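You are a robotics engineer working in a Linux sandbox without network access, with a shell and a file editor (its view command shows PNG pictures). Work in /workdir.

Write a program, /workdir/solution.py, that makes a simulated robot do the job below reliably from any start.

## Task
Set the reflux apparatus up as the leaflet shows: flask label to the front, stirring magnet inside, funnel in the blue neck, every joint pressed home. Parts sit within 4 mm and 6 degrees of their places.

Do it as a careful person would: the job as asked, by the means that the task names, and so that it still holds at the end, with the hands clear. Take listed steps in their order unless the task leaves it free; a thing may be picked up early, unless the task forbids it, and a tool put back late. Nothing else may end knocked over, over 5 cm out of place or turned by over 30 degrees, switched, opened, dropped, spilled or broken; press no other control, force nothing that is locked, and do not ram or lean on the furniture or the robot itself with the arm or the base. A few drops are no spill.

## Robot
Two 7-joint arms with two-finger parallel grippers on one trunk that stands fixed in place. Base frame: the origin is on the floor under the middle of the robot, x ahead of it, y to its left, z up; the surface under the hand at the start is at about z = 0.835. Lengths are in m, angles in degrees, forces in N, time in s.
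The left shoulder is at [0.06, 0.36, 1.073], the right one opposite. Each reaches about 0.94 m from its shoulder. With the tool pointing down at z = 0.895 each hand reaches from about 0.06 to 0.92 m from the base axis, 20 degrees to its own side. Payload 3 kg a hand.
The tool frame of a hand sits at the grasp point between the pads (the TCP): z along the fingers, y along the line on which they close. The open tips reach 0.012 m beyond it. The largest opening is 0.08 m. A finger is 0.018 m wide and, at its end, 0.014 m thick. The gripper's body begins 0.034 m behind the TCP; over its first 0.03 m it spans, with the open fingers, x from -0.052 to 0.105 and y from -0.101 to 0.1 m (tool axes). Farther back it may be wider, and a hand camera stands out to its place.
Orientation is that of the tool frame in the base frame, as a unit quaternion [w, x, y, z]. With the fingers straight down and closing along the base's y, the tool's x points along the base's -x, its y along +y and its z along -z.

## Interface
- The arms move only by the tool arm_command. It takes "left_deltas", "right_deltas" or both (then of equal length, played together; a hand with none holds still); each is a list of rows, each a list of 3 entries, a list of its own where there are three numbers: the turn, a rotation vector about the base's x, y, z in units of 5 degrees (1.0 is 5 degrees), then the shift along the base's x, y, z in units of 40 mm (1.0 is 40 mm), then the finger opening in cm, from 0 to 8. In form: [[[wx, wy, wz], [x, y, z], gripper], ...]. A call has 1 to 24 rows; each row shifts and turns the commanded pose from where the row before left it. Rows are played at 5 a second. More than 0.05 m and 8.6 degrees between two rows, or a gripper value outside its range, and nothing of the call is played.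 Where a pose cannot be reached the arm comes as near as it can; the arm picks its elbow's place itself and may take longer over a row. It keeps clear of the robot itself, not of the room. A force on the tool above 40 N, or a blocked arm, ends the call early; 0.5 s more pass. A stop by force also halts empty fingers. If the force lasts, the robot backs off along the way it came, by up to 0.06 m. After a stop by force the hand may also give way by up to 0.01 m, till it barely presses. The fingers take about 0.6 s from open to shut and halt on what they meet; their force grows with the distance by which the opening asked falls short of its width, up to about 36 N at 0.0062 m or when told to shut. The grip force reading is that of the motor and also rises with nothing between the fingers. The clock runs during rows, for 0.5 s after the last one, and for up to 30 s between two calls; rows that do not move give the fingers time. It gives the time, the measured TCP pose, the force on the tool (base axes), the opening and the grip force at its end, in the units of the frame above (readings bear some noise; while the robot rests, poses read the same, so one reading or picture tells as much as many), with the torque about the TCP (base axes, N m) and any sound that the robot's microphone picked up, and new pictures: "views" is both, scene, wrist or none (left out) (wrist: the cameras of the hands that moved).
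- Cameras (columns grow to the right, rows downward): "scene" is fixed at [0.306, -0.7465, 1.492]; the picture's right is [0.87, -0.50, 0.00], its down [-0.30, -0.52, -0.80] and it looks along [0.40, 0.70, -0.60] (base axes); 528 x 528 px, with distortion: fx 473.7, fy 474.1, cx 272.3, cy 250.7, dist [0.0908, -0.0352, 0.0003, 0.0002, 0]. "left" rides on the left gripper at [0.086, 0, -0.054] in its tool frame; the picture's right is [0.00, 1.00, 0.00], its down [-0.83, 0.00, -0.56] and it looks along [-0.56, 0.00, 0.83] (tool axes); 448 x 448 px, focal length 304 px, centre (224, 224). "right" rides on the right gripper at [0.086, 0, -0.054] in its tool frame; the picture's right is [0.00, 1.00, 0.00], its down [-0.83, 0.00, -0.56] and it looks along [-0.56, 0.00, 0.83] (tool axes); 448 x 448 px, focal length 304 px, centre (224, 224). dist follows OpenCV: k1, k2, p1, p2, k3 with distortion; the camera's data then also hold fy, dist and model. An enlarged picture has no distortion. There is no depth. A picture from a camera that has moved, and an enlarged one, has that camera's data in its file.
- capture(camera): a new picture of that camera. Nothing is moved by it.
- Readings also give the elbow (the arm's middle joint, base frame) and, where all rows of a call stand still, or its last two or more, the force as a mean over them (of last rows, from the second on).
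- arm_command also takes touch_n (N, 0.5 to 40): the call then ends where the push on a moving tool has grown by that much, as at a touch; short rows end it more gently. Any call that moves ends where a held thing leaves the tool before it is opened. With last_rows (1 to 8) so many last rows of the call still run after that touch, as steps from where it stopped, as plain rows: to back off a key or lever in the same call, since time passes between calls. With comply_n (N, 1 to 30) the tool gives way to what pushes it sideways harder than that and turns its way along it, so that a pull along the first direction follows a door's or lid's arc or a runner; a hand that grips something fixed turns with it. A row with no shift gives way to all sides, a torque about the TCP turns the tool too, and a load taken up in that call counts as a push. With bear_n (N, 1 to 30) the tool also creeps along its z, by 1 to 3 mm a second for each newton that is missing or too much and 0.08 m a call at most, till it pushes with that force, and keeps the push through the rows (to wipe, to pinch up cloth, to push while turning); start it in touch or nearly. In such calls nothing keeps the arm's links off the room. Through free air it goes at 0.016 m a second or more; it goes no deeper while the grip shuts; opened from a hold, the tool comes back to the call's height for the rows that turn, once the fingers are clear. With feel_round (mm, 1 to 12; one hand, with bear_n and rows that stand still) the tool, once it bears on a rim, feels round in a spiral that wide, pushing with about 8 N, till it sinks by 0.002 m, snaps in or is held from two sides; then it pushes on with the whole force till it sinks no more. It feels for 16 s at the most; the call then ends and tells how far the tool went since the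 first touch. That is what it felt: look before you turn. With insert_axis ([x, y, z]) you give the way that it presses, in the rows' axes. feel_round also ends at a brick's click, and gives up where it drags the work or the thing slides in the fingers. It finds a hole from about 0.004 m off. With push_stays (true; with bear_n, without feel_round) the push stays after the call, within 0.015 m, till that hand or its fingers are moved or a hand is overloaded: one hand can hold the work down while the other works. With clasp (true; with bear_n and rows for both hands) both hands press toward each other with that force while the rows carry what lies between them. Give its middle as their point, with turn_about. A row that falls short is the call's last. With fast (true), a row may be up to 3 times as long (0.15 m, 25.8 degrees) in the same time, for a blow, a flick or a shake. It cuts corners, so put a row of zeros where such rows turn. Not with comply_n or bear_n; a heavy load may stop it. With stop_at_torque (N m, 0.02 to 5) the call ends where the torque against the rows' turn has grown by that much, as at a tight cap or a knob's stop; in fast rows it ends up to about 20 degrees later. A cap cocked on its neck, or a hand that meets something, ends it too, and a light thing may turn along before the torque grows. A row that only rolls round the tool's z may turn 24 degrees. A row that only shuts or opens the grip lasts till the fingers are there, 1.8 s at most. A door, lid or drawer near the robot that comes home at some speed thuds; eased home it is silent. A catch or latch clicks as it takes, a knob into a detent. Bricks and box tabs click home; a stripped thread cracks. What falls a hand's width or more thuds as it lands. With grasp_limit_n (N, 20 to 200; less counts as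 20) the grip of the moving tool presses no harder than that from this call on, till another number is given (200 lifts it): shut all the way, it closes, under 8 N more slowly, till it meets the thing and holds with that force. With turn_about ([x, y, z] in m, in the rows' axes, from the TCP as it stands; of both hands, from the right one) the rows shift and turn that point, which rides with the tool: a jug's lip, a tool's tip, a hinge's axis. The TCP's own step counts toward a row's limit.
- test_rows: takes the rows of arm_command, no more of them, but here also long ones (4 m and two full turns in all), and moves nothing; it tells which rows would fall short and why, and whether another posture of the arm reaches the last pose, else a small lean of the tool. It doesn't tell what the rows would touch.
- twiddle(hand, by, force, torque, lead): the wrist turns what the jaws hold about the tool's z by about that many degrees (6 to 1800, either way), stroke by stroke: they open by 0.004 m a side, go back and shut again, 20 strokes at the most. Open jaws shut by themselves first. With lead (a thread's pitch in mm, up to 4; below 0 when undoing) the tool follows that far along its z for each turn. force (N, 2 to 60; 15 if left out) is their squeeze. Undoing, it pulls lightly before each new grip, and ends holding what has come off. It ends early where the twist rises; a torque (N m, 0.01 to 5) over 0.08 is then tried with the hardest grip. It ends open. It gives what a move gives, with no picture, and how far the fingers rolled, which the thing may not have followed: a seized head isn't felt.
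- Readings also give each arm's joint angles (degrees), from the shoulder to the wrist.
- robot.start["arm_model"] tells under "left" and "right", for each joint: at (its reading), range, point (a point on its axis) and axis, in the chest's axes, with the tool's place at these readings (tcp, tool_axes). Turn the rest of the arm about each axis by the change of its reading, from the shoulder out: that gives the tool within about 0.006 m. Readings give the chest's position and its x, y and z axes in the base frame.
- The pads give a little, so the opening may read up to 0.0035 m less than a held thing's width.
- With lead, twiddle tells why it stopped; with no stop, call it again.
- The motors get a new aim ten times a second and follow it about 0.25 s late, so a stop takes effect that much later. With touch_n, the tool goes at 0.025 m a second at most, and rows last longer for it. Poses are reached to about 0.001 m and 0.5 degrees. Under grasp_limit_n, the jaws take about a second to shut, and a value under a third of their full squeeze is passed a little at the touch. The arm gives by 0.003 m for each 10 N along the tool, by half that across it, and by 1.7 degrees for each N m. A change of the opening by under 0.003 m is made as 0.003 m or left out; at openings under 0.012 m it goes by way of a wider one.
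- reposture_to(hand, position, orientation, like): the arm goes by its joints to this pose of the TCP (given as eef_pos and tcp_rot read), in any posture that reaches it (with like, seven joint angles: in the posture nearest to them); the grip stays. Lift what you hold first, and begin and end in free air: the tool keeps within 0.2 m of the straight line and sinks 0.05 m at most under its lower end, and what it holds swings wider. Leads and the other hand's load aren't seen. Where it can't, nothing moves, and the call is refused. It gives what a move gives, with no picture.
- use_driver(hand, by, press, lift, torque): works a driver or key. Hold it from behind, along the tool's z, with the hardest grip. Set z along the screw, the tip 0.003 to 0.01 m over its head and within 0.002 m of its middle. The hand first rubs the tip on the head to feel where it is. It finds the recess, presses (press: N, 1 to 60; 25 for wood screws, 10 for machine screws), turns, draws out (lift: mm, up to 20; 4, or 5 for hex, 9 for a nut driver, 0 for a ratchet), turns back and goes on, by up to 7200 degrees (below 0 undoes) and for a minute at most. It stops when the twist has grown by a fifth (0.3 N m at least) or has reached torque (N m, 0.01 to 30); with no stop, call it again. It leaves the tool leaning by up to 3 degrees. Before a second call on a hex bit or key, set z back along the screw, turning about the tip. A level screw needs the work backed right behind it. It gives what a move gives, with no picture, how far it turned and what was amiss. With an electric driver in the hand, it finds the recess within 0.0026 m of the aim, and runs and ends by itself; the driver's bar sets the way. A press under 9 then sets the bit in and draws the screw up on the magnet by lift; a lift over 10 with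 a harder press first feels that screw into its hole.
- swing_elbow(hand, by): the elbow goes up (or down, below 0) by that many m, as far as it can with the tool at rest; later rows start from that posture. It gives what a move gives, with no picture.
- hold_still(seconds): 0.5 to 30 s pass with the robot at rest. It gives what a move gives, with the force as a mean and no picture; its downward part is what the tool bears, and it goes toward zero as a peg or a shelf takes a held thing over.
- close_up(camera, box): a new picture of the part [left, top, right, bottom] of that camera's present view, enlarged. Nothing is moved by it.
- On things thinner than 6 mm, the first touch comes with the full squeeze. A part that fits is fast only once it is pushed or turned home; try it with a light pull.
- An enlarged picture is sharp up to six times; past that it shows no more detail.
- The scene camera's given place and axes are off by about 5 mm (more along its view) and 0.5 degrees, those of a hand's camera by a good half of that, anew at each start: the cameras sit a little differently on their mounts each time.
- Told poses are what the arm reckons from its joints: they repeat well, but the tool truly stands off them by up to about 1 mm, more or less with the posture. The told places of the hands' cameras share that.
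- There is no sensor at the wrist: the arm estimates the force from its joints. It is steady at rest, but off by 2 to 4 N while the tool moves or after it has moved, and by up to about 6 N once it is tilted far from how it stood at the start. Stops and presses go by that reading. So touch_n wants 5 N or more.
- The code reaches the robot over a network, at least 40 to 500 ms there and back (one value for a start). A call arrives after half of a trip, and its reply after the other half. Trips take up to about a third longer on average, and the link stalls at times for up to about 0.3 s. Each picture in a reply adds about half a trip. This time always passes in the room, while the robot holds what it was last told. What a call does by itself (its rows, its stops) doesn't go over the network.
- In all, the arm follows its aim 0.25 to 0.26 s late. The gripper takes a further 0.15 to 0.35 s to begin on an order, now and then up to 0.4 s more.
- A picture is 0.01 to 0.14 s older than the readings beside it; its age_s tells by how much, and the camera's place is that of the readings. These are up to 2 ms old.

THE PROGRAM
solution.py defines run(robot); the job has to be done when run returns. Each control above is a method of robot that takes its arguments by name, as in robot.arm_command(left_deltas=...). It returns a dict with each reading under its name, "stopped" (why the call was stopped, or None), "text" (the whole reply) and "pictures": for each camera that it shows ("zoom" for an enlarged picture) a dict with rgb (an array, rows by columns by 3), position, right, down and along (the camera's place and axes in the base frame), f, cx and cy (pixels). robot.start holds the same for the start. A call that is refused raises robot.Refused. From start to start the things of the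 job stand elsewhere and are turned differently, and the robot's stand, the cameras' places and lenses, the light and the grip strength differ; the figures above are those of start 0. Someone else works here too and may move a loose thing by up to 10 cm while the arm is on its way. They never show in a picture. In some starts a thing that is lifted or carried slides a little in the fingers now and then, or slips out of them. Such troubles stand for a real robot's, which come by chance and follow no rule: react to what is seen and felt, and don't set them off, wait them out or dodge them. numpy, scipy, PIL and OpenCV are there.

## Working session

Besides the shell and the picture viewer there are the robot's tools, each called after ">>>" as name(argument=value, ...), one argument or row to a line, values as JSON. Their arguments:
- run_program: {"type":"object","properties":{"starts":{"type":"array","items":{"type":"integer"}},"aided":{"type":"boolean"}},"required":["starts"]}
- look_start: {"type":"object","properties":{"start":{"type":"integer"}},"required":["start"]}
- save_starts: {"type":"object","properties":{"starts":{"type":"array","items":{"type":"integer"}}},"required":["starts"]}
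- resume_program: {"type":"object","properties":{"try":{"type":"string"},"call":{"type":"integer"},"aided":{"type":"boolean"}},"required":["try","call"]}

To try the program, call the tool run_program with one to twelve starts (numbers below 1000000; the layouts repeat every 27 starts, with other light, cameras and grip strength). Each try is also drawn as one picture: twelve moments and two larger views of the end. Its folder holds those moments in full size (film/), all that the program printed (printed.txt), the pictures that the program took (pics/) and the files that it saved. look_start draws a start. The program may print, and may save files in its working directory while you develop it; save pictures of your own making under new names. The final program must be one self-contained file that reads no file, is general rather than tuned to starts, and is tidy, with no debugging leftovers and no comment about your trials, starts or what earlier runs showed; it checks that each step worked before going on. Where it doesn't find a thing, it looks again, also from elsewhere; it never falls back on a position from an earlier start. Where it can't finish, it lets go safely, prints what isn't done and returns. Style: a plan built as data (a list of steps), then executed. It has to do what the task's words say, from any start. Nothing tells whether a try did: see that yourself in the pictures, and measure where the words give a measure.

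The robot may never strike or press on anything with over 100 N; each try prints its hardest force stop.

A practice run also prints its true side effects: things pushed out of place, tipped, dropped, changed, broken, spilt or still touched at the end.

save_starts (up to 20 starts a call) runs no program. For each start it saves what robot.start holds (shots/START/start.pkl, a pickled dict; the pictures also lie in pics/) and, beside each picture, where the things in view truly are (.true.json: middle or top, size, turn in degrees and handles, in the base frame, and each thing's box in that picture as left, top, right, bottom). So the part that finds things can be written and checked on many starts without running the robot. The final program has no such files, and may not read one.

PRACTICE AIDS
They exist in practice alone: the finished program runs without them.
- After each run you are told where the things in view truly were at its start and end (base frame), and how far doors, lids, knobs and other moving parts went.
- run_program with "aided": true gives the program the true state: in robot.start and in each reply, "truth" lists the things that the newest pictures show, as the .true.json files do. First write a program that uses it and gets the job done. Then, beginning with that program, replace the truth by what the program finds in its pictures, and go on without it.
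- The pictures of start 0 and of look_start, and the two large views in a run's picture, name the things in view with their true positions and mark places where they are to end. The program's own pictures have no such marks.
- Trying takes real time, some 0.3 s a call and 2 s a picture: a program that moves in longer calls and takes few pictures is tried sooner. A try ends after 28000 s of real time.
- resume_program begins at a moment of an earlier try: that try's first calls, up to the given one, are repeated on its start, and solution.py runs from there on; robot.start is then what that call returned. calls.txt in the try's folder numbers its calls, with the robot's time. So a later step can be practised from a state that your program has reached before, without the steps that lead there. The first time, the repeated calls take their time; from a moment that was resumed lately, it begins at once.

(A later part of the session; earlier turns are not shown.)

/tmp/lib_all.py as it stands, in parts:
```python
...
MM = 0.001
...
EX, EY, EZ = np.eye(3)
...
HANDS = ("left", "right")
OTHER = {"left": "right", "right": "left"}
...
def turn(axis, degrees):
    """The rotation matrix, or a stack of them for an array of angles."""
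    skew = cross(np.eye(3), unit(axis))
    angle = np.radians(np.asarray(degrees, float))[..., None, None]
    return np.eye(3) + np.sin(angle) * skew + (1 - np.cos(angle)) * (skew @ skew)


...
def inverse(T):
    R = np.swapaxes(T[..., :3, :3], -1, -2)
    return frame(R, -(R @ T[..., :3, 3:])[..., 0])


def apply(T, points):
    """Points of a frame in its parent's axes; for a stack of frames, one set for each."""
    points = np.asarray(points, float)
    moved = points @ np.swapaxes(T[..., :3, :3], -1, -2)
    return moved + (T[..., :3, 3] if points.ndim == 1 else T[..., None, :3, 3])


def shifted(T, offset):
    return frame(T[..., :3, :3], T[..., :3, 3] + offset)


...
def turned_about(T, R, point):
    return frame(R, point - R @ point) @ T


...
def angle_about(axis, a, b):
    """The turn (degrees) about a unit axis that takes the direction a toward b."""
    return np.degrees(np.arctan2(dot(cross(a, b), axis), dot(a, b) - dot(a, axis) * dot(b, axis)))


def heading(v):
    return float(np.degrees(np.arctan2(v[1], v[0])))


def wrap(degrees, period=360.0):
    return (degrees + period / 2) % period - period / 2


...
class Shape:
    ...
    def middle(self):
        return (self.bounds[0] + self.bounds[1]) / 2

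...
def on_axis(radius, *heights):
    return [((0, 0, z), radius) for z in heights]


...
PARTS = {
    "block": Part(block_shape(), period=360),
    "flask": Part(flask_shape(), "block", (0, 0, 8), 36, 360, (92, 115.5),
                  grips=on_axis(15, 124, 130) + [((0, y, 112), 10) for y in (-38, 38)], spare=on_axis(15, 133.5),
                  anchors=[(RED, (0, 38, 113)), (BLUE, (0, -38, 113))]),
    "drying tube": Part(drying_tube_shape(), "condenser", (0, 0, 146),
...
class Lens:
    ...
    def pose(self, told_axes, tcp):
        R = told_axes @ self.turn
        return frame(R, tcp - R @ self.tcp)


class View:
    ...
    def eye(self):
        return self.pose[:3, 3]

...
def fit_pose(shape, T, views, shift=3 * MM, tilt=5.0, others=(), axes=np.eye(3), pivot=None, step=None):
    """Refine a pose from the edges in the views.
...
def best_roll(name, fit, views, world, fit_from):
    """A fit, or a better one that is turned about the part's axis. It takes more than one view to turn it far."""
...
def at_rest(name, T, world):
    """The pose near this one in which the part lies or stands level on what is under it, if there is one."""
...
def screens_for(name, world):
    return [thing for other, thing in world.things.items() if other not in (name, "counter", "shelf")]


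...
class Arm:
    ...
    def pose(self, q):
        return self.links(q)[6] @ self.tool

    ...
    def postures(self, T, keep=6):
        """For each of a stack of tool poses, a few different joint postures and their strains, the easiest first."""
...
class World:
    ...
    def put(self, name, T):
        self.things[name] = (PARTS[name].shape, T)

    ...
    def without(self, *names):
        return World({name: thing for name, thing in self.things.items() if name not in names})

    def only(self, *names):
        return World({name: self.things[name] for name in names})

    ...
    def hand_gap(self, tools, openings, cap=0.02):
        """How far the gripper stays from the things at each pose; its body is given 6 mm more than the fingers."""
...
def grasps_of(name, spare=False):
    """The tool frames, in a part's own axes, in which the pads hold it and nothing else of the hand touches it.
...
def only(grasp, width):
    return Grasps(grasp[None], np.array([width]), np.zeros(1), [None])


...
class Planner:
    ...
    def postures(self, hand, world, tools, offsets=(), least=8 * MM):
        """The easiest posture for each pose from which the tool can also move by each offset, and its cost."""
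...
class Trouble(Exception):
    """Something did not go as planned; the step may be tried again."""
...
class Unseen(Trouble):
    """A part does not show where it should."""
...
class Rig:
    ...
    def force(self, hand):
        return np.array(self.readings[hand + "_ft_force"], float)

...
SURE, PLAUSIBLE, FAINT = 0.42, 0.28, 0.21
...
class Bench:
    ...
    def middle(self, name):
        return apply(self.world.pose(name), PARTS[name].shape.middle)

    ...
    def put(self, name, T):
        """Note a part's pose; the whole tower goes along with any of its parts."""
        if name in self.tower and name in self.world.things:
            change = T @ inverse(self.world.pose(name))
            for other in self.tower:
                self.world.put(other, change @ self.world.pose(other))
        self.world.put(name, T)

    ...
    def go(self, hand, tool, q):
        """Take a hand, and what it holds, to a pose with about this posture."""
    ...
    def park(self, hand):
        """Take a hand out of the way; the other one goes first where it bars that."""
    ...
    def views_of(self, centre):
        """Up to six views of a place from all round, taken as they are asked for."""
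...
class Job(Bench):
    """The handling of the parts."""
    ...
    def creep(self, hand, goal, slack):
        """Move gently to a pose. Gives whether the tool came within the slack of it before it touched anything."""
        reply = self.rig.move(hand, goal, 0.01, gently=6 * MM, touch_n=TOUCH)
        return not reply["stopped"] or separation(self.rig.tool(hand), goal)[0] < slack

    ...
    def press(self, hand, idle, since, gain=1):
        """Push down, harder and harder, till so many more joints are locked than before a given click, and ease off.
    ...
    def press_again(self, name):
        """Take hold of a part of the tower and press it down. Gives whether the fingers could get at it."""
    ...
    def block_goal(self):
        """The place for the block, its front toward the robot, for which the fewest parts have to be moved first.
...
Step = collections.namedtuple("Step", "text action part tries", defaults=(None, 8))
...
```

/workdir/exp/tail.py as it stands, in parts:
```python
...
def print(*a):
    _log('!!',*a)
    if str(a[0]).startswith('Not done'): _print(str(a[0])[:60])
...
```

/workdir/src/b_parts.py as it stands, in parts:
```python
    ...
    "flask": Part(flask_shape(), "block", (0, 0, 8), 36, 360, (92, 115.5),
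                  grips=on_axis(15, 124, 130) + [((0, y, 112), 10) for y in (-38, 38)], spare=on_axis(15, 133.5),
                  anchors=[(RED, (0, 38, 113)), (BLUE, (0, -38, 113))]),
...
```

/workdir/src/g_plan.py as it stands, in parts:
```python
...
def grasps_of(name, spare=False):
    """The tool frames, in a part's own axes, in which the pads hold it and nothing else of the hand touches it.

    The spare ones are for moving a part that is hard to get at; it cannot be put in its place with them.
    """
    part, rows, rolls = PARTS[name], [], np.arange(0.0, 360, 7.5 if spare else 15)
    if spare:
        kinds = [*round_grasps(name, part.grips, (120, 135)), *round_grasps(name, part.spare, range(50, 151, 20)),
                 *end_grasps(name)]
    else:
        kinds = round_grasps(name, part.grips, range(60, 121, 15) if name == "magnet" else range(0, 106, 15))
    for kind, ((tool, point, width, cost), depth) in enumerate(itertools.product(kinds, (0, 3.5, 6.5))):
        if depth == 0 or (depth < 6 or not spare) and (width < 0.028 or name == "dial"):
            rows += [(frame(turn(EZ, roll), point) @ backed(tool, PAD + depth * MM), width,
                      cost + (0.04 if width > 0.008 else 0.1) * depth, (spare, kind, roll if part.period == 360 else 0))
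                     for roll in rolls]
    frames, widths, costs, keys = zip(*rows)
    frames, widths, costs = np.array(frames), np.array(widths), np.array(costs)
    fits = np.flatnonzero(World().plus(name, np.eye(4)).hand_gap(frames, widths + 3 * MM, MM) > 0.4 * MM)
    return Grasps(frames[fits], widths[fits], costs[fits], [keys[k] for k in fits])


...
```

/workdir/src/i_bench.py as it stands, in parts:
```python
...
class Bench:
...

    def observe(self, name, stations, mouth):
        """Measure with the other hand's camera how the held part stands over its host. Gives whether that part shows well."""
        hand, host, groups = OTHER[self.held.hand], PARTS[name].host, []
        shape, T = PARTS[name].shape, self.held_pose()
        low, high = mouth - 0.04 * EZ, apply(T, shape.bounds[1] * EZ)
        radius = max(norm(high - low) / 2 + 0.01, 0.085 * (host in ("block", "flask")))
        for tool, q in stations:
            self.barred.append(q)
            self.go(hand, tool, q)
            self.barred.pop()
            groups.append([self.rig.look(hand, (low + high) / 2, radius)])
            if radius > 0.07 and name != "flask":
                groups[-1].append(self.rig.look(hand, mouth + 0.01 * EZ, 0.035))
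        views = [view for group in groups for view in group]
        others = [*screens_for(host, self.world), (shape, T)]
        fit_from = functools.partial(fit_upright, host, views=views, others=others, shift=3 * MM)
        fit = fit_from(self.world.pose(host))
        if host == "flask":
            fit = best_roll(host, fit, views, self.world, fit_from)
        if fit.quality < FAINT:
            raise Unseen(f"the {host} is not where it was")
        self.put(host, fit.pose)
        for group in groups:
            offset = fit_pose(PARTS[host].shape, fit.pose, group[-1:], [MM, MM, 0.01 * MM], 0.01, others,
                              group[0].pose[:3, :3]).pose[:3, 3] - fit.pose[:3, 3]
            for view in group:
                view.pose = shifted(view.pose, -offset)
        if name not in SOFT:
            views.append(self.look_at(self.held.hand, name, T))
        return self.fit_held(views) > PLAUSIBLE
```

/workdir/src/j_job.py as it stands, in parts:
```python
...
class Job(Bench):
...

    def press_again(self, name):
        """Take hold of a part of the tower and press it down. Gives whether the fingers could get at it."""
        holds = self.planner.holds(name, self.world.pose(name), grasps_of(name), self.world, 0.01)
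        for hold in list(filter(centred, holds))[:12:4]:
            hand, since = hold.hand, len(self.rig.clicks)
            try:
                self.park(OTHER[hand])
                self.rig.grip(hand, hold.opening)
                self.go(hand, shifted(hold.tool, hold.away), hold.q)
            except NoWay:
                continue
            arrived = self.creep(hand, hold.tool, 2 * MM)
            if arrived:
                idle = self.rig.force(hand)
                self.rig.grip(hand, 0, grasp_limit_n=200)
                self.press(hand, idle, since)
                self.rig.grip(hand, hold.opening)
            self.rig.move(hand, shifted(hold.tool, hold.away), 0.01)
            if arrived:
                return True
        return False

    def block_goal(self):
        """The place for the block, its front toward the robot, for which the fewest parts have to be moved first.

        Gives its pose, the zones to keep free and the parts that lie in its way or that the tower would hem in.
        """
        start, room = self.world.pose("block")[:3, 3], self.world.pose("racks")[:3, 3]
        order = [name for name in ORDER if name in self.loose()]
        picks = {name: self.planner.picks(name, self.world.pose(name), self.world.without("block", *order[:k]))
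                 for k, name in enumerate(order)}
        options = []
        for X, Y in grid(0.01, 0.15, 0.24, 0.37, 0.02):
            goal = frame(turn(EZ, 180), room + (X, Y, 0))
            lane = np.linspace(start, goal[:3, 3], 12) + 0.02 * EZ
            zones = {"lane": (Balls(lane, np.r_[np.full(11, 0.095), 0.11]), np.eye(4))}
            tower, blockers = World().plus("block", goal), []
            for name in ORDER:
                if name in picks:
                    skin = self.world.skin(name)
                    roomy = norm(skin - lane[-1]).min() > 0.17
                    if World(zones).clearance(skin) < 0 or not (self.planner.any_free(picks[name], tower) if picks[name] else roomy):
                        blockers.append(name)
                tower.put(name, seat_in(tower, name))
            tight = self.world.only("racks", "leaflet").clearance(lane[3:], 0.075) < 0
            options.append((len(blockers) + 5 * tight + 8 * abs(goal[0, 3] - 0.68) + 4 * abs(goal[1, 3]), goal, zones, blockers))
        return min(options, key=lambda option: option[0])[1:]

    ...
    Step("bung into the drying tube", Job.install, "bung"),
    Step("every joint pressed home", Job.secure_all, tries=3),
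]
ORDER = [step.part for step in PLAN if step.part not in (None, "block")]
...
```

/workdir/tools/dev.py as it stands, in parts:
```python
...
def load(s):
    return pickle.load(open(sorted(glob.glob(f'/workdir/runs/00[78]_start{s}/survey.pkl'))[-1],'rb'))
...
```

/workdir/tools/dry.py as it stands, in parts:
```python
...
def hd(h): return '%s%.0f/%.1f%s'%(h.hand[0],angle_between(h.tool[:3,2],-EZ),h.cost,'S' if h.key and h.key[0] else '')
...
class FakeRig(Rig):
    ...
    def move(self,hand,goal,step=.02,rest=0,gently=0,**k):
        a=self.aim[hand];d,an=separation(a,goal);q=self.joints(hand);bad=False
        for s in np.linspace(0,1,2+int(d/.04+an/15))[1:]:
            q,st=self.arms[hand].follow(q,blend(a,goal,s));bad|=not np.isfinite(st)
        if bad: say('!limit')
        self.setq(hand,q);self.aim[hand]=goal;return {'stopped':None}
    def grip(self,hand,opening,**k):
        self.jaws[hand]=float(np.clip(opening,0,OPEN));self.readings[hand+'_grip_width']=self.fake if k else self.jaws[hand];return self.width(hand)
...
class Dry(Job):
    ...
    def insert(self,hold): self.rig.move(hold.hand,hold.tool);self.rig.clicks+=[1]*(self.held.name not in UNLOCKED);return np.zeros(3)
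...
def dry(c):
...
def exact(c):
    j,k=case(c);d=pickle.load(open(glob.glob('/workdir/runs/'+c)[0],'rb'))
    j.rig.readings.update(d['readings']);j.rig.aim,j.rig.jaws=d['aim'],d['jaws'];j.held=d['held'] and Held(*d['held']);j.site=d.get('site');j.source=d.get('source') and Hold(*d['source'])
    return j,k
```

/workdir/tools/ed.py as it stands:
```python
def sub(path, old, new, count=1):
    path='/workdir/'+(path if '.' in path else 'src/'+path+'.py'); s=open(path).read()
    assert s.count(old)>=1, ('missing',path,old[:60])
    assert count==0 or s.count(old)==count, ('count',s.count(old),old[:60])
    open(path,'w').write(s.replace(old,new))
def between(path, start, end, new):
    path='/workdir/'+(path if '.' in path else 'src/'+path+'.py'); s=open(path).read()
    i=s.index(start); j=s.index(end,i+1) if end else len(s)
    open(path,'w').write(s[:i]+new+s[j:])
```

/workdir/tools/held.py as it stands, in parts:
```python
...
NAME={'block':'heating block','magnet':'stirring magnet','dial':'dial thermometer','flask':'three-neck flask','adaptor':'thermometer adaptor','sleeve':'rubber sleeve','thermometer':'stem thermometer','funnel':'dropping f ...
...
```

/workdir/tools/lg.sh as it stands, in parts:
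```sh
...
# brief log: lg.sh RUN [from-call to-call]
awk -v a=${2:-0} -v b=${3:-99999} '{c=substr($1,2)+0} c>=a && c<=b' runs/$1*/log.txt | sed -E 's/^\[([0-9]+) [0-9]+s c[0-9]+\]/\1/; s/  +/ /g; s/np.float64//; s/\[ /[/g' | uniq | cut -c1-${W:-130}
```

```bash
cd /workdir && python3 - <<'E'
import sys; sys.path.insert(0,'tools')
from ed import *
sub('b_parts','''spare=on_axis(15, 133.5)''','''spare=on_axis(15, 134)''')
sub('g_plan','''        if depth == 0 or (depth < 6 or not spare) and (width < 0.028 or name == "dial"):
''','''        slim = width < 0.028 or name == "dial" or (spare and name == "flask")
        if depth == 0 or (slim and (depth < 6 or not spare)):
''')
E
OMP_NUM_THREADS=1 python3 -W ignore tools/dry.py -f 038_start61/sub_491.pkl 038_start61/sub_517.pkl 038_start61/sub_542.pkl | cut -c1-200; for s in 038_start64 037_start47 037_start48 038_start55 038_start56; do echo == $s; sed -n '/STEP sleeve/,/STEP stem/p' runs/$s/log.txt | sed -n '/host adaptor/,$p' | sed -E 's/^\[([0-9]+) [^]]*\] +/\1 /; s/ +/ /g' | cut -c1-125 | grep -v "refit\|STEP"; done
```

```text
038_start61/sub_491.pkl FAIL at flask 18s | take ther l89/0.5 put !Hemmed the fingers cannot get at the flask !Hemmed the fingers cannot get at the flask !Hemmed the fingers cannot get at the flask
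038_start61/sub_517.pkl FAIL at flask 13s | take ther l89/0.5 put !Hemmed the fingers cannot get at the flask !Hemmed the fingers cannot get at the flask !Hemmed the fingers cannot get at the flask
038_start61/sub_542.pkl FAIL at flask 13s | take ther l74/0.5 put !Hemmed the fingers cannot get at the flask !Hemmed the fingers cannot get at the flask !Hemmed the fingers cannot get at the flask
== 038_start64
594 host adaptor q0.69 [0.79 0.58] [-0.1 0.1 0. ] 0.0d
594 held sleeve q0.66 tip [ 1. 0.2 -0.9] 1.7d w19.6 err[0 0 0]
595 lined right tilt2 cost0.25 keyNone open38
600 sunk tip-seat [-0.2 0.1 10.4] 0.2d w19.6
601 STOP arm_command stopped in row 3 ( TOUCH {'right': [-0.8, 0.3, -2.2]}
601 gw 9.4 tip-seat [-0.4 0.2 6.9] 0.1d dF [ 0.8 0.2 -1.4] F [-0.8 0.3 -2.2] M [-0.17 -0.08 0.04] w19.6
602 felt tip-seat [-3.2 -1.2 0.8] 1.0d
602 inserted tip-seat [-3.2 -1.2 0.8] 1.0d
603 gw 2.0 tip-seat [-3. -1.1 0.7] 0.8d dF [3.8 2.1 4.9] F [ 2.1 0.8 10. ] M [-0.3 -0.07 0.01] w19.6
604 gw 1.3 tip-seat [-2.6 -0.9 0.7] 0.7d dF [1.2 1.2 3.8] F [-0.6 -0.8 11.9] M [-0.36 -0.03 -0.01] w19.6
605 gw 1.3 tip-seat [-2.4 -0.7 0.7] 0.7d dF [0.2 0.8 4.5] F [-1.6 -1.5 13.7] M [-0.34 -0.01 -0.01] w19.6
606 gw 1.3 tip-seat [-2.1 -0.6 0.7] 0.7d dF [-0.1 0.9 4.9] F [-2. -1.7 15.2] M [-0.37 0.01 -0.02] w19.6
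607 HEARD snap
607 gw 1.3 tip-seat [-2.3 -1.1 -0.2] 0.8d dF [-2.8 -1.7 5. ] F [-4.7 -4.5 16.2] M [-0.06 -0.09 -0.09] w19.6
608 HEARD pop
608 pressed [1, -1] locked 2 set() tip-seat [-3.9 -1.2 -0.2] 0.8d
624 gw 2.0 [759.6 -99.1 970.4] dF [0. 0.7 2.9] F [-1.9 0.4 1.7] M [-0.38 -0.09 0.05] w30.2
625 gw 2.0 [759.7 -99. 970.5] dF [0. 0.4 5.8] F [-1.9 0.1 4.6] M [-0.41 -0.01 0.05] w30.2
626 gw 2.0 [760.1 -98.8 970.3] dF [ 0.1 -0.2 9.4] F [-1.8 -0.5 8.2] M [-0.38 -0.01 0.19] w30.2
627 gw 1.3 [759.7 -98.9 970.4] dF [ 1.3 0.3 11.2] F [-0.6 0. 10. ] M [-0.41 -0.06 0.11] w30.2
628 gw 1.3 [759.9 -99. 970.4] dF [ 0.7 0.8 12.1] F [-1.2 0.5 10.9] M [-0.42 0. 0.15] w30.2
629 HEARD snap
629 gw 1.3 [761.7 -98.7 970.2] dF [ 6.3 0.4 14.7] F [ 4.4 0.1 13.5] M [-0.39 0.15 0.15] w30.2
630 pressed [1] locked 3 {'sleeve', 'flask', 'adaptor'} 
632 press_again flask True
== 037_start47
466 host adaptor q0.75 [0.77 0.73] [-0.4 0.4 -0.5] 0.0d
466 held sleeve q0.53 tip [ 0.2 0.2 -1.8] 1.1d w20.0 err[0 0 0]
467 lined right tilt1 cost0.20 keyNone open39
470 sunk tip-seat [ 0.2 -0.4 10.2] 0.2d w20.0
471 gw 9.2 tip-seat [ 0.2 -0.1 1.3] 0.2d dF [-0.5 0.8 -0.1] F [-0.4 -0.7 2.7] M [ 0.14 0.19 -0.1 ] w20.0
471 inserted tip-seat [ 0.2 -0.1 1.3] 0.2d
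472 gw 2.0 tip-seat [ 0.4 -0.1 1.2] 0.3d dF [-0.9 0.9 0.4] F [-0.8 -1.2 5.6] M [ 0.12 0.19 -0.09] w20.0
473 gw 2.0 tip-seat [0.4 0. 1.1] 0.3d dF [-0.3 0.1 2.3] F [-0.2 -2.4 9.2] M [ 0.1 0.2 -0.1] w20.0
474 gw 2.0 tip-seat [0.5 0.3 1. ] 0.4d dF [-1. 0.4 3.4] F [-0.9 -2.6 12.5] M [ 0.09 0.21 -0.09] w20.0
475 gw 1.3 tip-seat [0.5 0.4 1. ] 0.5d dF [-0.1 1.9 2.9] F [ 0. -1.6 13.9] M [ 0.1 0.19 -0.09] w20.0
476 gw 1.3 tip-seat [0.6 0.2 0.8] 0.6d dF [-1.9 0.5 4.2] F [-1.8 -3.2 16.1] M [ 0.1 0.27 -0.09] w20.0
477 gw 1.3 tip-seat [0.5 0.2 0.8] 0.7d dF [-0.9 1.7 4.3] F [-0.8 -2.3 17.5] M [ 0.12 0.24 -0.08] w20.0
478 HEARD snap
478 gw 1.3 tip-seat [0.3 0.6 0. ] 0.6d dF [-3.3 -0.1 6.9] F [-3.2 -4.3 20.9] M [ 0.05 0.29 -0.09] w20.0
479 pressed [1] locked 3 [] tip-seat [0.3 0.5 0. ] 0.6d
== 037_start48
425 host adaptor q0.68 [0.78 0.57] [ 0.2 0.4 -0. ] 0.0d
425 held sleeve q0.65 tip [ 0.3 0.5 -0.5] 1.0d w19.9 err[0 0 0]
426 lined right tilt1 cost0.21 keyNone open38
429 sunk tip-seat [-0.3 0.1 9.9] 0.2d w19.9
430 gw 8.9 tip-seat [0. 0.2 1. ] 0.2d dF [ 1.1 -1.6 1. ] F [ 1.9 -0.8 2.2] M [ 0.22 0.18 -0.09] w19.9
430 inserted tip-seat [0. 0.2 1. ] 0.2d
431 gw 2.0 tip-seat [0.1 0.3 0.9] 0.2d dF [ 0.6 -0.9 1.4] F [ 1.4 -0.8 5.6] M [ 0.22 0.21 -0.08] w19.9
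432 gw 2.0 tip-seat [0.3 0.4 0.8] 0.2d dF [ 0. -0.9 2.6] F [ 0.8 -1.2 8.8] M [ 0.22 0.23 -0.09] w19.9
433 gw 2.0 tip-seat [0.6 0.4 0.8] 0.4d dF [-1.4 -1.2 4.2] F [-0.7 -2. 12.3] M [ 0.23 0.27 -0.09] w19.9
434 gw 1.3 tip-seat [0.6 0.3 0.7] 0.4d dF [-0.5 0.3 2.9] F [ 0.2 -0.9 13.1] M [ 0.23 0.23 -0.09] w19.9
435 gw 1.3 tip-seat [ 0.6 -0. 0.7] 0.4d dF [-0.7 0.4 4.5] F [ 0. -1. 15.2] M [ 0.23 0.25 -0.08] w19.9
436 gw 1.3 tip-seat [0.6 0.1 0.7] 0.6d dF [ 0.2 -0.2 4.5] F [ 0.9 -1.8 16.5] M [ 0.22 0.23 -0.09] w19.9
437 gw 1.3 tip-seat [0.7 0. 0.6] 0.6d dF [-2.3 0.2 6.9] F [-1.6 -1.6 19.7] M [ 0.21 0.28 -0.09] w19.9
438 HEARD snap
438 gw 1.3 tip-seat [ 0.2 -0.1 -0.4] 0.6d dF [-3.1 -0.4 5.1] F [-2.4 -2.7 19.8] M [ 0.2 0.21 -0.14] w19.9
439 pressed [1] locked 3 [] tip-seat [ 0.1 -0. -0.4] 0.3d
== 038_start55
548 host adaptor q0.75 [0.75 0.74] [-0.8 2.6 -0. ] 0.0d
548 held sleeve q0.67 tip [-0.7 3. 0.9] 1.0d w20.2 err[-1 2 1]
549 lined right tilt1 cost0.38 keyNone open39
552 sunk tip-seat [ 0.2 -0.2 9.6] 0.1d w20.2
553 STOP arm_command stopped in row 2 ( TOUCH {'right': [-0.8, -0.5, 1.3]}
553 gw 8.6 tip-seat [ 0.1 -0.2 8.1] 0.1d dF [-0.1 -0.7 -0.2] F [-0.8 -0.5 1.3] M [-0.03 -0.2 0.18] w20.2
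554 STOP arm_command stopped in row 3 (nd bears again, or is held from two sides {'right': [-0.6, -1.3, 3.5]}
554 felt tip-seat [-0.9 0.5 1.3] 0.6d
554 inserted tip-seat [-0.9 0.5 1.3] 0.6d
555 gw 2.0 tip-seat [-0.7 0.6 1.3] 0.4d dF [-0.3 -0.5 0.1] F [-1. -1.2 5.2] M [ 0.01 -0.21 0.21] w20.2
556 gw 2.0 tip-seat [-0.5 0.6 1.2] 0.4d dF [-1.1 -0.9 2.4] F [-1.7 -1.8 8.5] M [ 0.02 -0.18 0.2 ] w20.2
557 gw 2.0 tip-seat [-0.3 0.6 1.1] 0.4d dF [-2.5 -1. 3.5] F [-3.1 -2.4 11.6] M [ 0. -0.2 0.19] w20.2
558 gw 1.3 tip-seat [-0.4 0.6 1.1] 0.5d dF [0.1 0.4 2.4] F [-0.5 -1.5 12.4] M [-0.03 -0.24 0.21] w20.2
559 gw 1.3 tip-seat [-0.5 0.6 1.1] 0.6d dF [-0.3 0.4 3.3] F [-0.9 -1.6 13.7] M [-0.04 -0.27 0.21] w20.2
560 gw 1.3 tip-seat [-0.4 0.6 1. ] 0.6d dF [-0.8 0.1 6.1] F [-1.4 -2.1 17.3] M [-0.06 -0.24 0.21] w20.2
561 gw 1.3 tip-seat [-0.4 0.6 0.9] 0.6d dF [-1.4 0.2 5.3] F [-2. -2.5 18.7] M [-0.07 -0.24 0.21] w20.2
562 HEARD snap
562 gw 1.3 tip-seat [-0.4 0.5 -0. ] 0.5d dF [-1.6 -0.3 5.2] F [-2.2 -3.2 19.4] M [ 0.01 -0.15 0.2 ] w20.2
563 pressed [1] locked 3 set() tip-seat [-0.3 0.6 -0. ] 0.1d
== 038_start56
573 host adaptor q0.79 [0.74 0.84] [-0.2 0.1 0.1] 0.0d
573 held sleeve q0.55 tip [ 0.9 -1.6 -0.9] 0.4d w19.8 err[0 1 1]
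574 lined right tilt0 cost0.20 keyNone open39
579 sunk tip-seat [-0.4 -0.3 9.8] 0.2d w19.8
580 gw 8.8 tip-seat [-0.2 0.1 1.6] 0.2d dF [0.2 0.6 0.3] F [-0.3 -0.2 0.3] M [ 0.09 -0.06 0.08] w19.8
580 inserted tip-seat [-0.2 0.1 1.6] 0.2d
581 gw 2.0 tip-seat [-0.1 0.1 1.5] 0.2d dF [-0.3 0.8 0.6] F [-0.9 -0.5 3.2] M [ 0.08 -0.06 0.08] w19.8
582 gw 2.0 tip-seat [0.2 0.2 1.4] 0.2d dF [-0.9 0.9 2.3] F [-1.5 -0.8 6.6] M [ 0.09 -0.03 0.09] w19.8
583 gw 2.0 tip-seat [0.2 0.5 1.4] 0.3d dF [-0.1 0.5 3.4] F [-0.7 -1.7 9.8] M [ 0.07 -0.04 0.08] w19.8
584 gw 1.3 tip-seat [0.2 0.6 1.4] 0.3d dF [-1. 0.4 3.5] F [-1.6 -2.2 11.8] M [ 0.04 -0.05 0.07] w19.8
585 gw 1.3 tip-seat [0.3 0.6 1.3] 0.6d dF [-1.8 0.1 5.6] F [-2.4 -2.8 15.1] M [ 0.02 -0.02 0.08] w19.8
586 gw 1.3 tip-seat [0.3 0.6 1.2] 0.6d dF [-2.4 0.2 5.4] F [-3. -3.1 16.9] M [ 0.03 -0.02 0.08] w19.8
587 HEARD snap
587 gw 1.3 tip-seat [-0. 0.2 0.4] 0.6d dF [-0.9 -0.7 4.1] F [-1.5 -4.3 16.6] M [0. 0.15 0.1 ] w19.8
588 pressed [1] locked 3 set() tip-seat [-0. 0.2 0.4] 0.1d
```

```bash
cd /workdir && cat > /tmp/yaw.py <<'E'
exec(open('/workdir/tools/held.py').read())
for r in sorted(glob.glob('/workdir/runs/03[78]_start*')):
    out=r[-11:]
    for n in ('dial','magnet','adaptor','funnel','condenser'):
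        fs=sorted(glob.glob(r+'/dump/*held_%s.pkl'%n))
        if not fs: continue
        d=pickle.load(open(fs[-1],'rb'));tr={t['name']:t for t in d['truth'] or []}
        if 'flask' not in d['poses'] or NAME['flask'] not in tr: continue
        T=d['poses']['flask'];B=d['poses']['block'];t=tr[NAME['flask']];b=tr.get(NAME['block'])
        out+=' | %s F%+.0f(%+.1f) B%s'%(n[:3],wrap(t['yaw']+90),wrap(heading(T[:3,0])+90-t['yaw']),b and '%+.0f(%+.1f)'%(wrap(b['yaw']+90),wrap(heading(B[:3,0])+90-b['yaw'])))
    print(out)
E
OMP_NUM_THREADS=1 python3 -W ignore /tmp/yaw.py
```

```text
037_start42 | dia F+0(-0.8) B-1(-0.1) | mag F+0(-0.6) B-1(+0.0) | ada F+0(-0.5) B-1(+0.2) | fun F-1(+0.5) B-1(+0.2) | con F-1(+13.7) B-1(+13.4)
037_start43 | dia F-1(+0.6) B-1(+0.1) | mag F-1(+0.2) B-1(-0.3) | ada F-1(+0.0) B-1(-0.4) | fun F-1(+0.4) B-1(-0.1) | con F-1(-0.0) B-1(-0.5)
037_start44 | dia F-1(+1.3) B+1(-0.3) | mag F-1(+0.5) B+1(-1.1) | ada F-1(+0.5) B+1(-1.2) | fun F-1(+0.2) B+1(-1.4) | con F-1(+0.4) B+1(-1.2)
037_start45 | dia F+1(-2.5) B-2(-0.8) | mag F+1(-0.4) B-2(+1.3) | ada F+1(-0.5) B-2(+1.3) | fun F+1(-0.4) B-2(+1.4) | con F+1(-0.3) B-2(+1.5)
037_start46 | dia F+0(-0.4) B+0(-0.6) | mag F+0(+0.4) B+0(+0.2) | ada F+0(+0.4) B+0(+0.2) | fun F+0(+0.4) B+0(+0.3) | con F+0(+0.7) B+0(+0.6)
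037_start47 | dia F-1(-0.8) B-3(-0.3) | mag F-1(-0.2) B-3(+0.3) | ada F-1(-0.2) B-3(+0.2) | fun F-1(-0.2) B-3(+0.3) | con F-3(+0.3) B-4(-0.2)
037_start48 | dia F-1(+1.1) B+1(-0.7) | mag F-1(+0.4) B+1(-1.4) | ada F-1(+0.4) B+1(-1.5) | fun F+0(-0.3) B+1(-1.1) | con F+0(-0.3) B+1(-1.1)
037_start49 | dia F+1(-1.1) B+0(-0.2)
037_start50 | dia F+0(+0.7) B+2(-0.7)
037_start51 | dia F+0(+0.4) B+0(+0.4) | mag F+0(-0.1) B+0(-0.2) | ada F+0(-0.2) B+0(-0.3) | fun F+0(-0.1) B+0(-0.2) | con F+0(+0.0) B+0(-0.0)
037_start52 | dia F-1(+0.9) B+0(-0.1) | mag F-1(-0.4) B+0(-1.4) | ada F-1(-0.3) B+0(-1.2) | fun F-1(-0.1) B+0(-1.0) | con F-1(-0.1) B+0(-1.1)
037_start53 | dia F+0(+0.0) B+0(-0.4) | mag F+0(+0.2) B+0(-0.2) | ada F+0(+0.2) B+0(-0.2) | fun F+0(+0.6) B+0(+0.2) | con F+0(+0.3) B+0(-0.1)
038_start54 | dia F+0(-0.4) B-1(+0.2) | mag F+0(+0.1) B-1(+0.6) | ada F+0(+0.2) B-1(+0.8) | fun F+0(-0.1) B-1(+0.5) | con F+0(-0.1) B-1(+0.5)
038_start55 | dia F+1(-0.5) B+1(-0.0) | mag F+1(-0.3) B+1(+0.2) | ada F+1(-0.3) B+1(+0.2) | fun F+1(+0.4) B+2(-0.1) | con F+1(+0.3) B+2(-0.2)
038_start56 | dia F+0(-0.2) B+0(-0.2) | mag F+0(+0.0) B+0(+0.0) | ada F+0(+0.1) B+0(+0.0) | fun F+0(+0.0) B+0(+0.0) | con F+0(-0.1) B+0(-0.1)
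038_start57 | dia F-1(+0.5) B-1(-0.2) | mag F-1(+0.0) B-1(-0.7) | ada F-1(+0.0) B-1(-0.7) | fun F-1(+0.1) B-1(-0.6) | con F-1(-0.3) B-1(-1.0)
038_start58 | con F-1(-0.1) B+2(+0.5)
038_start59 | dia F+0(-0.7) B-1(+0.1) | mag F+0(-0.3) B-1(+0.4) | ada F+0(-0.4) B-1(+0.3) | fun F+0(-0.4) B-1(+0.3) | con F-2(-4.5) B+0(-6.8)
038_start60 | dia F-1(-0.3) B-1(-1.1) | mag F-1(+0.1) B-1(-0.8) | ada F-1(+0.2) B-1(-0.7) | fun F-1(-0.0) B-2(+0.1) | con F-1(-0.1) B-2(+0.0)
038_start61
038_start62 | dia F-1(+0.2) B-2(+0.4) | mag F-1(+0.1) B-2(+0.3) | ada F-1(+0.1) B-2(+0.3) | fun F-1(+0.4) B-2(+0.6) | con F-1(+0.2) B-2(+0.4)
038_start63 | dia F+0(-0.4) B-1(+0.0) | mag F+0(-0.3) B-1(+0.2) | ada F+0(-0.4) B-1(+0.1) | fun F+0(-0.1) B-1(+0.4) | con F+0(+0.0) B-1(+0.5)
038_start64 | dia F-1(+0.1) B-2(+0.1) | mag F-1(+0.4) B-2(+0.3) | ada F-1(+0.5) B-2(+0.4) | fun F-7(+0.1) B-8(+0.1) | con F-7(+0.2) B-8(+0.1)
038_start65 | dia F+1(-0.9) B+0(+0.1) | mag F+1(-0.4) B+0(+0.6) | ada F+1(-0.4) B+0(+0.7) | fun F+1(-0.0) B+1(+0.0) | con F+1(+0.1) B+1(+0.2)
```

```bash
cd /workdir && grep -B14 -A4 "40 N" runs/038_start60/log.txt | sed -E 's/^\[([0-9]+) [^]]*\] +/\1 /; s/ +/ /g' | cut -c1-135; for s in 038_start62 037_start47; do grep -B7 -A2 "40 N" runs/$s/log.txt | sed -E 's/^\[([0-9]+) [^]]*\] +/\1 /; s/ +/ /g' | cut -c1-155; done; sed -n 56,130p exp/tail.py | cut -c1-220
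```

```text
712 gw 1.3 tip-seat [ 0.9 -1.2 1.9] 0.7d dF [-1.3 1.8 5.7] F [-1.3 0.8 15.7] M [-0.08 -0.01 0.18] w5.4
713 HEARD snap, pop
713 gw 1.3 tip-seat [ 0.5 -0.8 0.8] 0.7d dF [-1.7 -1.4 4.3] F [-1.7 -2.7 16.1] M [ 0.04 -0.37 0.15] w5.4
714 pressed [1, -1] locked 3 set() tip-seat [-0.2 -0.1 0.5] 0.2d
733 gw 2.0 [641.6 -79.6 976.4] dF [-0.5 0. 3.5] F [-0.9 0.5 4.3] M [0.04 0.06 0.04] w29.9
734 gw 2.0 [641.6 -79.6 976.4] dF [-1.6 -0.7 7.1] F [-2. -0.2 7.9] M [0.02 0.1 0.07] w29.9
735 gw 2.0 [641.6 -79.6 976.4] dF [-2.8 -1.6 10.9] F [-3.2 -1.1 11.7] M [0.04 0.16 0.06] w29.9
736 gw 1.3 [641.6 -79.6 976.3] dF [ 0.4 -0.4 13.2] F [ 0. 0.1 14. ] M [0. 0.16 0.11] w29.9
737 gw 1.3 [641.6 -79.6 976.3] dF [-0.1 -0.9 15.1] F [-0.5 -0.4 15.9] M [0.06 0.2 0.08] w29.9
738 gw 1.3 [641.6 -79.6 976.3] dF [-0.7 -1.2 17. ] F [-1.1 -0.7 17.8] M [0.03 0.22 0.11] w29.9
739 gw 1.3 [641.6 -79.6 976.3] dF [-2.1 -2.2 20.8] F [-2.5 -1.7 21.6] M [0.06 0.25 0.11] w29.9
740 gw 1.3 [641.6 -79.6 976.3] dF [-1.2 -0.7 21.8] F [-1.6 -0.2 22.6] M [0.06 0.22 0.11] w29.9
741 gw 1.3 [641.6 -79.6 976.2] dF [-1.9 -1.2 23.7] F [-2.3 -0.7 24.5] M [0.1 0.24 0.13] w29.9
742 gw 1.3 [641.6 -79.5 975.7] dF [-2.2 -1.6 25. ] F [-2.6 -1.1 25.8] M [0.13 0.29 0.18] w29.9
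743 STOP arm_command stopped in row 3 ( on the tool passed its limit at 40 N (the readings are from after the stop) {'right': [-0.2, 0.
743 gw 1.3 [641.7 -79.6 974.8] dF [ 0.2 0. -0.2] F [-0.2 0.5 0.6] M [0.03 0.08 0.12] w29.9
744 pressed [] locked 3 {'sleeve', 'thermometer', 'flask', 'adaptor'} 
746 press_again flask True
761 gw 2.0 [ 639.6 -115.7 980.7] dF [-1.5 -0.1 0.4] F [-1.2 1.9 4.1] M [-0.36 -0.05 0.13] w19.8
779 HEARD snap
779 gw 1.3 tip-seat [ 0.2 -0.2 -0.9] 0.3d dF [-0.5 -0.7 3. ] F [-2.4 2.3 16.6] M [-0.28 0.06 -0.09] w22.7
780 pressed [1] locked 6 set() tip-seat [ 0.1 -0.3 -0.8] 0.2d
783 STEP condenser into the middle neck
783 nudge condenser right 2.00 14 130.0mm 0.0d
793 refit condenser q0.91 0.6mm 1.0d err[1 0 1]
793 refit condenser q0.49 0.5mm 0.3d err[1 0 0]
797 STOP arm_command stopped in row 5 ( on the tool passed its limit at 40 N (the readings are from after the stop) {'right': [-1.4, 0.6, 4.1]}
810 search condenser 3 q0.90 m0.77 [ 617.1 -350. 848.8] [ 0.08 -1. -0. ] 5 err[0 0 1]
810 nudge condenser right 2.00 11 100.0mm 0.0d
777 STOP arm_command stopped in row 2 ( TOUCH {'right': [0.1, -2.4, 2.9]}
779 refit drying tube q0.05 5.5mm 7.3d err[ 13 -94 1]
779 refit drying tube q0.01 11.6mm 3.9d err[ -3 -94 1]
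779 !! Trouble the drying tube is not where it was
790 search drying tube 3 q0.64 m0.58 [ 674.7 -487.2 847.9] [ 0.07 -1. -0. ] -0 err[1 0 1]
790 nudge drying tube right 2.00 11 100.0mm 0.0d
795 refit drying tube q0.66 0.8mm 0.6d err[0 0 2]
799 STOP arm_command stopped in row 4 ( on the tool passed its limit at 40 N (the readings are from after the stop) {'right': [0.6, -1.0, 3.4]}
801 refit drying tube q0.03 4.0mm 1.0d err[ 4 -94 1]
801 refit drying tube q0.02 13.0mm 4.0d err[ -7 -90 1]
def _hd(h): return '%s tilt%.0f cost%.2f key%s open%.0f'%(h.hand,angle_between(h.tool[:3,2],-EZ),h.cost,h.key,h.opening*1e3)
_wrap(Job,'take',None,lambda j,n,h:_log(' take',n,_hd(h)))
_wrap(Job,'put_down',None,lambda j,spot=None,*a:_log(' put_down',j.held.name,spot is not None and _mm(spot[:3,3])))
_wrap(Job,'nudge',None,lambda j,n,s:_log(' nudge',n,s.hand,'%.2f'%s.worth,len(s.tools),_d(s.tools[0],s.tools[-1])))
_wrap(Job,'drag',None,lambda j,n,s:s and _log(' drag',s.hand,'%.2f'%s.worth,_d(s.tools[0],s.tools[-1])))
_wrap(Job,'block_goal',lambda r,st,j:_log(' goal',_mm(r[0][:3,3]),r[2]))
_wrap(Job,'line_up',lambda r,st,j,n:_log(' lined',_hd(r)))
def _state(j,hand):
    if not j.held: return ''
    try: s=j.seat_for_held();T=j.held_pose()
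    except KeyError: return ''
    return 'tip-seat %s %.1fd'%(_mm(T[:3,3]-s[:3,3]),separation(T,s)[1])
_wrap(Job,'press',lambda r,st,j,h,idle,n,*a:_log('  pressed',j.rig.clicks[n:],'locked',sum(j.rig.clicks),j.doubtful,_state(j,h)))
_wrap(None,'changed_share',lambda r,st,a,b:(_log('  changed %.3f'%r),cv2.imwrite('ov/%04d_drop.jpg'%_S['calls'],np.hstack([a.rgb,b.rgb])[...,::-1])))
_wrap(Job,'insert',lambda r,st,j,h:_log('  inserted',_state(j,h.hand)))
_wrap(Rig,'sink',lambda r,st,rig,h,*a:_log('  sunk',_state(_S['job'],h),'w%.1f'%(rig.width(h)*1e3)))
def _tinit(self,*a):
    Exception.__init__(self,*a);_log('!!',type(self).__name__,str(self)[:150])
Trouble.__init__=_tinit
for _n in ('take','nudge','put_down','line_up','drag','make_room'): _wrap(Job,_n,None,lambda j,*a:_save(j,_S.get('k',0),'sub'))
def _dump(tag,j,views,**k):
    os.makedirs('dump',exist_ok=True)
    pickle.dump(dict(k,poses={n:T for n,(s,T) in j.world.things.items()},held=j.held and tuple(j.held),tools={h:j.rig.tool(h) for h in HANDS},widths={h:j.rig.width(h) for h in HANDS},truth=j.rig.readings.get('truth'),
        views=[(v.rgb,v.pose,v.f,v.centre,v.tcp,v.told_axes) for v in views]),open('dump/%04d_%s.pkl'%(_S['calls'],tag.replace(' ','_')),'wb'))
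_wrap(Bench,'fit_held',None,lambda j,views:_dump('held_'+j.held.name,j,views))
_NAME={'block':'heating block','magnet':'stirring magnet','dial':'dial thermometer','flask':'three-neck flask','adaptor':'thermometer adaptor','sleeve':'rubber sleeve','thermometer':'stem thermometer','funnel':'dropping 
def _err(name,T):
    t=[t for t in _S['job'].rig.readings.get('truth') or [] if t['name']==_NAME[name]]
    return 'err%s'%_mm(apply(T,PARTS[name].shape.middle*EZ if name=='flask' else PARTS[name].shape.middle)-t[0]['centre']).round().astype(int)+(' yaw%+.0f'%wrap(heading(T[:3,0])+90-t[0]['yaw']) if PARTS[name].period==360
_wrap(Rig,'give_way',lambda r,st,rig,h,idle,drop,**k:_log('   gw %.1f'%(drop*1e3),_state(_S['job'],h) or _mm(rig.tool(h)[:3,3]),'dF',(rig.force(h)-idle).round(1),'F',rig.force(h).round(1),'M',np.array(rig.readings[h+'_mo
_wrap(Rig,'feel',lambda r,st,rig,h:_log('  felt',_state(_S['job'],h)))
_wrap(Job,'press_again',lambda r,st,j,n:n in j.tower and _log(' press_again',n,r))
def _save(j,k,tag='ck'):
    pickle.dump(dict(k=k,calls=_S['calls'],poses={n:T for n,(s,T) in j.world.things.items()},tower=j.tower,lost=j.lost,held=j.held and tuple(j.held),
        lenses={h:(l.turn,l.tcp) for h,l in j.rig.lenses.items()},aim=j.rig.aim,locked=sum(j.rig.clicks),doubtful=j.doubtful,site=j.site,source=j.source and tuple(j.source),jaws=j.rig.jaws,readings={a:b for a,b in j.rig.
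def _attempt(j,step):
    _S['job']=j;_log('STEP',step.text);_S['k']=[s.text for s in _PLAN].index(step.text);_save(j,_S['k'])
_wrap(Job,'attempt',None,_attempt)
def _logged(f):
    def g(*a):
        try: return f(*a)
        except Trouble: raise
        except Exception: _log('!! BUG',traceback.format_exc()[-1200:]);raise
    return g
PLAN=[s._replace(action=_logged(s.action)) for s in PLAN]
_PLAN=list(PLAN);_run=run
def run(robot):
    global Job,PLAN
    if 'arm_model' not in robot.start or robot.start['time']>0:
        c=pickle.load(open(open('/workdir/resume.txt').read().strip(),'rb'));robot.start={**c['readings'],**robot.start};J=Job
        def Job(robot):
            j=J(robot);j.tower,j.lost,j.held=c['tower'],c['lost'],c['held'] and Held(*c['held']);j.rig.aim,j.rig.jaws=c['aim'],c['jaws'];j.rig.clicks=[1]*c['locked'];j.doubtful=set(c.get('doubtful',[]));j.site=c.get('sit
            j.rig.lenses={h:Lens(*l) for h,l in c['lenses'].items()}
            j.world=World({n:(PARTS[n].shape if n in PARTS else FURNITURE.get(n,LEAFLET),T) for n,T in c['poses'].items()});return j
        PLAN=PLAN[c['k']:];_S['calls']=c['calls']
    try: _run(robot)
    except Exception: _log('CRASH',traceback.format_exc()[-1500:]);_print('CRASH')
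    _save(_S['job'],len(_PLAN));_log('END real %.0fs open %d rss %d'%(time.time()-_S['t0'],_S['job'].open_joints(),__import__('resource').getrusage(0).ru_maxrss/1024))
```

```bash
cd /workdir && python3 - <<'E'
import sys; sys.path.insert(0,'tools')
from ed import *
sub('i_bench','''    def observe(self, name, stations, mouth):''','''    def locate(self, name, views, others):
        """Note the exact pose of a part of the tower, and give it."""
        fit_from = functools.partial(fit_upright, name, views=views, others=others, shift=3 * MM)
        fit = fit_from(self.world.pose(name))
        if name == "flask":
            fit = best_roll(name, fit, views, self.world, fit_from)
        if fit.quality < FAINT:
            raise Unseen(f"the {name} is not where it was")
        self.put(name, fit.pose)
        return fit.pose

    def observe(self, name, stations, mouth):''')
sub('i_bench','''        fit_from = functools.partial(fit_upright, host, views=views, others=others, shift=3 * MM)
        fit = fit_from(self.world.pose(host))
        if host == "flask":
            fit = best_roll(host, fit, views, self.world, fit_from)
        if fit.quality < FAINT:
            raise Unseen(f"the {host} is not where it was")
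        self.put(host, fit.pose)
        for group in groups:
            offset = fit_pose(PARTS[host].shape, fit.pose, group[-1:], [MM, MM, 0.01 * MM], 0.01, others,
                              group[0].pose[:3, :3]).pose[:3, 3] - fit.pose[:3, 3]
''','''        place = self.locate(host, views, others)
        for group in groups:
            offset = fit_pose(PARTS[host].shape, place, group[-1:], [MM, MM, 0.01 * MM], 0.01, others,
                              group[0].pose[:3, :3]).pose[:3, 3] - place[:3, 3]
''')
between('j_job','    def press_again(self, name):','    def block_goal(self):','''    def press_again(self, name):
        return self.work_on(name, lambda hand, idle: self.press(hand, idle, len(self.rig.clicks)))

    def work_on(self, name, work):
        """Take hold of a part of the tower, work on it and let go. Gives whether the fingers could get at it.

        work takes the hand and the force that its tool bears idle.
        """
        holds = self.planner.holds(name, self.world.pose(name), grasps_of(name), self.world, 0.01)
        for hold in list(filter(centred, holds))[:12:4]:
            hand = hold.hand
            try:
                self.park(OTHER[hand])
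                self.rig.grip(hand, hold.opening)
                self.go(hand, shifted(hold.tool, hold.away), hold.q)
            except NoWay:
                continue
            arrived, before = self.creep(hand, hold.tool, 2 * MM), self.world.pose(name)
            if arrived:
                idle = self.rig.force(hand)
                self.rig.grip(hand, 0, grasp_limit_n=200)
                work(hand, idle)
                self.rig.grip(hand, hold.opening)
            self.rig.move(hand, self.world.pose(name) @ inverse(before) @ shifted(hold.tool, hold.away), 0.01)
            if arrived:
                return True
        return False

    def square_up(self):
        """Where the work has turned the tower, take it by the condenser and turn its front back toward the robot."""
        def turn_back(hand, _):
            self.rig.move(hand, change @ self.rig.aim[hand], 0.005, rest=2)
            self.put("flask", change @ flask)

        for _ in range(3):
            flask = self.world.pose("flask")
            error = angle_about(EZ, flask[:3, 0], -EX)
            if abs(error) < 3.5:
                return
            change = turned_about(np.eye(4), turn(EZ, np.clip(error, -12, 12)), flask[:3, 3])
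            self.work_on("condenser", turn_back)
            self.locate("flask", list(itertools.islice(self.views_of(self.middle("flask")), 3)), screens_for("flask", self.world))
        raise Trouble("the apparatus stays turned aside")

''')
sub('j_job','''    Step("every joint pressed home", Job.secure_all, tries=3),
''','''    Step("label still to the front", Job.square_up, tries=2),
    Step("every joint pressed home", Job.secure_all, tries=3),
''')
E
cat > /tmp/fl.py <<'E'
import sys; sys.argv=['x']
exec(open('/workdir/tools/dry.py').read())
for c in ('491','517','542'):
    j,k=exact('038_start61/sub_%s.pkl'%c);W=j.world;T=W.pose('flask');print(T[:3,2],T[:3,1],apply(T,133.5*MM*EZ),at_rest('flask',T,W) is not None)
    G=grasps_of('flask',True);print(len(G.frames),collections.Counter(k[1] for k in G.keys))
    for w in (W,W.only('counter','racks')):
        print([hd(h) for h in j.planner.holds('flask',T,G,w,0.04)][:5],[hd(h) for h in j.planner.holds('flask',T,G,w,0.04,HANDS,0)][:5])
    tools=T@G.frames;k=np.flatnonzero(tools[:,2,2]<-.4)
    for i in k:
        if abs(tools[i,2,1])<.1: print(G.keys[i],tools[i,:3,2].round(2),[round(float(x)*1e3,1) for x in (W.only('counter').hand_gap(tools[i:i+1],.05)[0],W.without('counter','flask').hand_gap(tools[i:i+1],.038)[0],W.only('flask').hand_gap(tools[i:i+1],.038)[0])],[np.isfinite(j.planner.arms[h].postures(tools[i:i+1],1)[1]).any() for h in HANDS])
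E
OMP_NUM_THREADS=1 python3 -W ignore /tmp/fl.py | sed 's/np.float64//g; s/np.True_/T/g; s/np.False_/F/g'
```

```text
[ 0.644 -0.63  -0.434] [ 0.696  0.718 -0.007] [0.856 0.135 0.849] True
314 Counter({49: 48, 52: 48, 48: 42, 51: 42, 55: 30, 58: 30, 61: 22, 60: 18, 54: 16, 57: 16, 25: 1, 37: 1})
[] []
[] []
(True, 49, (180.0)) [-0.66  0.63 -0.41] [-31.6, -7.4, 1.7] [F, F]
(True, 52, (180.0)) [-0.66  0.63 -0.41] [-18.4, -7.4, 1.7] [F, F]
(True, 55, (180.0)) [-0.52  0.49 -0.7 ] [-35.2, 8.8, 1.6] [F, F]
(True, 58, (180.0)) [-0.52  0.49 -0.7 ] [3.6, 8.8, 1.6] [F, F]
(True, 60, (180.0)) [-0.32  0.3  -0.9 ] [2.0, 20.0, 1.3] [F, F]
(True, 61, (180.0)) [-0.32  0.3  -0.9 ] [5.1, 20.0, 2.6] [F, F]
[ 0.678 -0.596 -0.43 ] [0.662 0.749 0.007] [0.84  0.162 0.849] True
314 Counter({49: 48, 52: 48, 48: 42, 51: 42, 55: 30, 58: 30, 61: 22, 60: 18, 54: 16, 57: 16, 25: 1, 37: 1})
[] []
[] []
(True, 49, (180.0)) [-0.68  0.6  -0.41] [-31.4, -4.1, 1.7] [F, F]
(True, 52, (180.0)) [-0.68  0.6  -0.41] [-18.2, -4.1, 1.7] [F, F]
(True, 55, (180.0)) [-0.53  0.48 -0.7 ] [-34.8, 12.4, 1.6] [F, F]
(True, 58, (180.0)) [-0.53  0.48 -0.7 ] [3.5, 12.4, 1.6] [F, F]
(True, 60, (180.0)) [-0.32  0.29 -0.9 ] [1.9, 16.1, 1.3] [F, F]
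(True, 61, (180.0)) [-0.32  0.29 -0.9 ] [5.0, 17.9, 2.6] [F, F]
[ 0.911  0.053 -0.409] [-0.057  0.998  0.002] [0.832 0.23  0.849] True
314 Counter({49: 48, 52: 48, 48: 42, 51: 42, 55: 30, 58: 30, 61: 22, 60: 18, 54: 16, 57: 16, 25: 1, 37: 1})
[] []
[] []
(True, 49, (180.0)) [-0.9  -0.05 -0.44] [-28.9, -8.1, 1.7] [F, F]
(True, 52, (180.0)) [-0.9  -0.05 -0.44] [-16.3, -18.4, 1.7] [F, F]
(True, 55, (180.0)) [-0.7  -0.04 -0.72] [-31.7, -14.9, 1.6] [F, F]
(True, 58, (180.0)) [-0.7  -0.04 -0.72] [3.8, 9.0, 1.6] [F, F]
(True, 60, (180.0)) [-0.41 -0.02 -0.91] [2.3, -16.5, 1.3] [F, F]
(True, 61, (180.0)) [-0.41 -0.02 -0.91] [5.5, -15.8, 2.6] [F, F]
```

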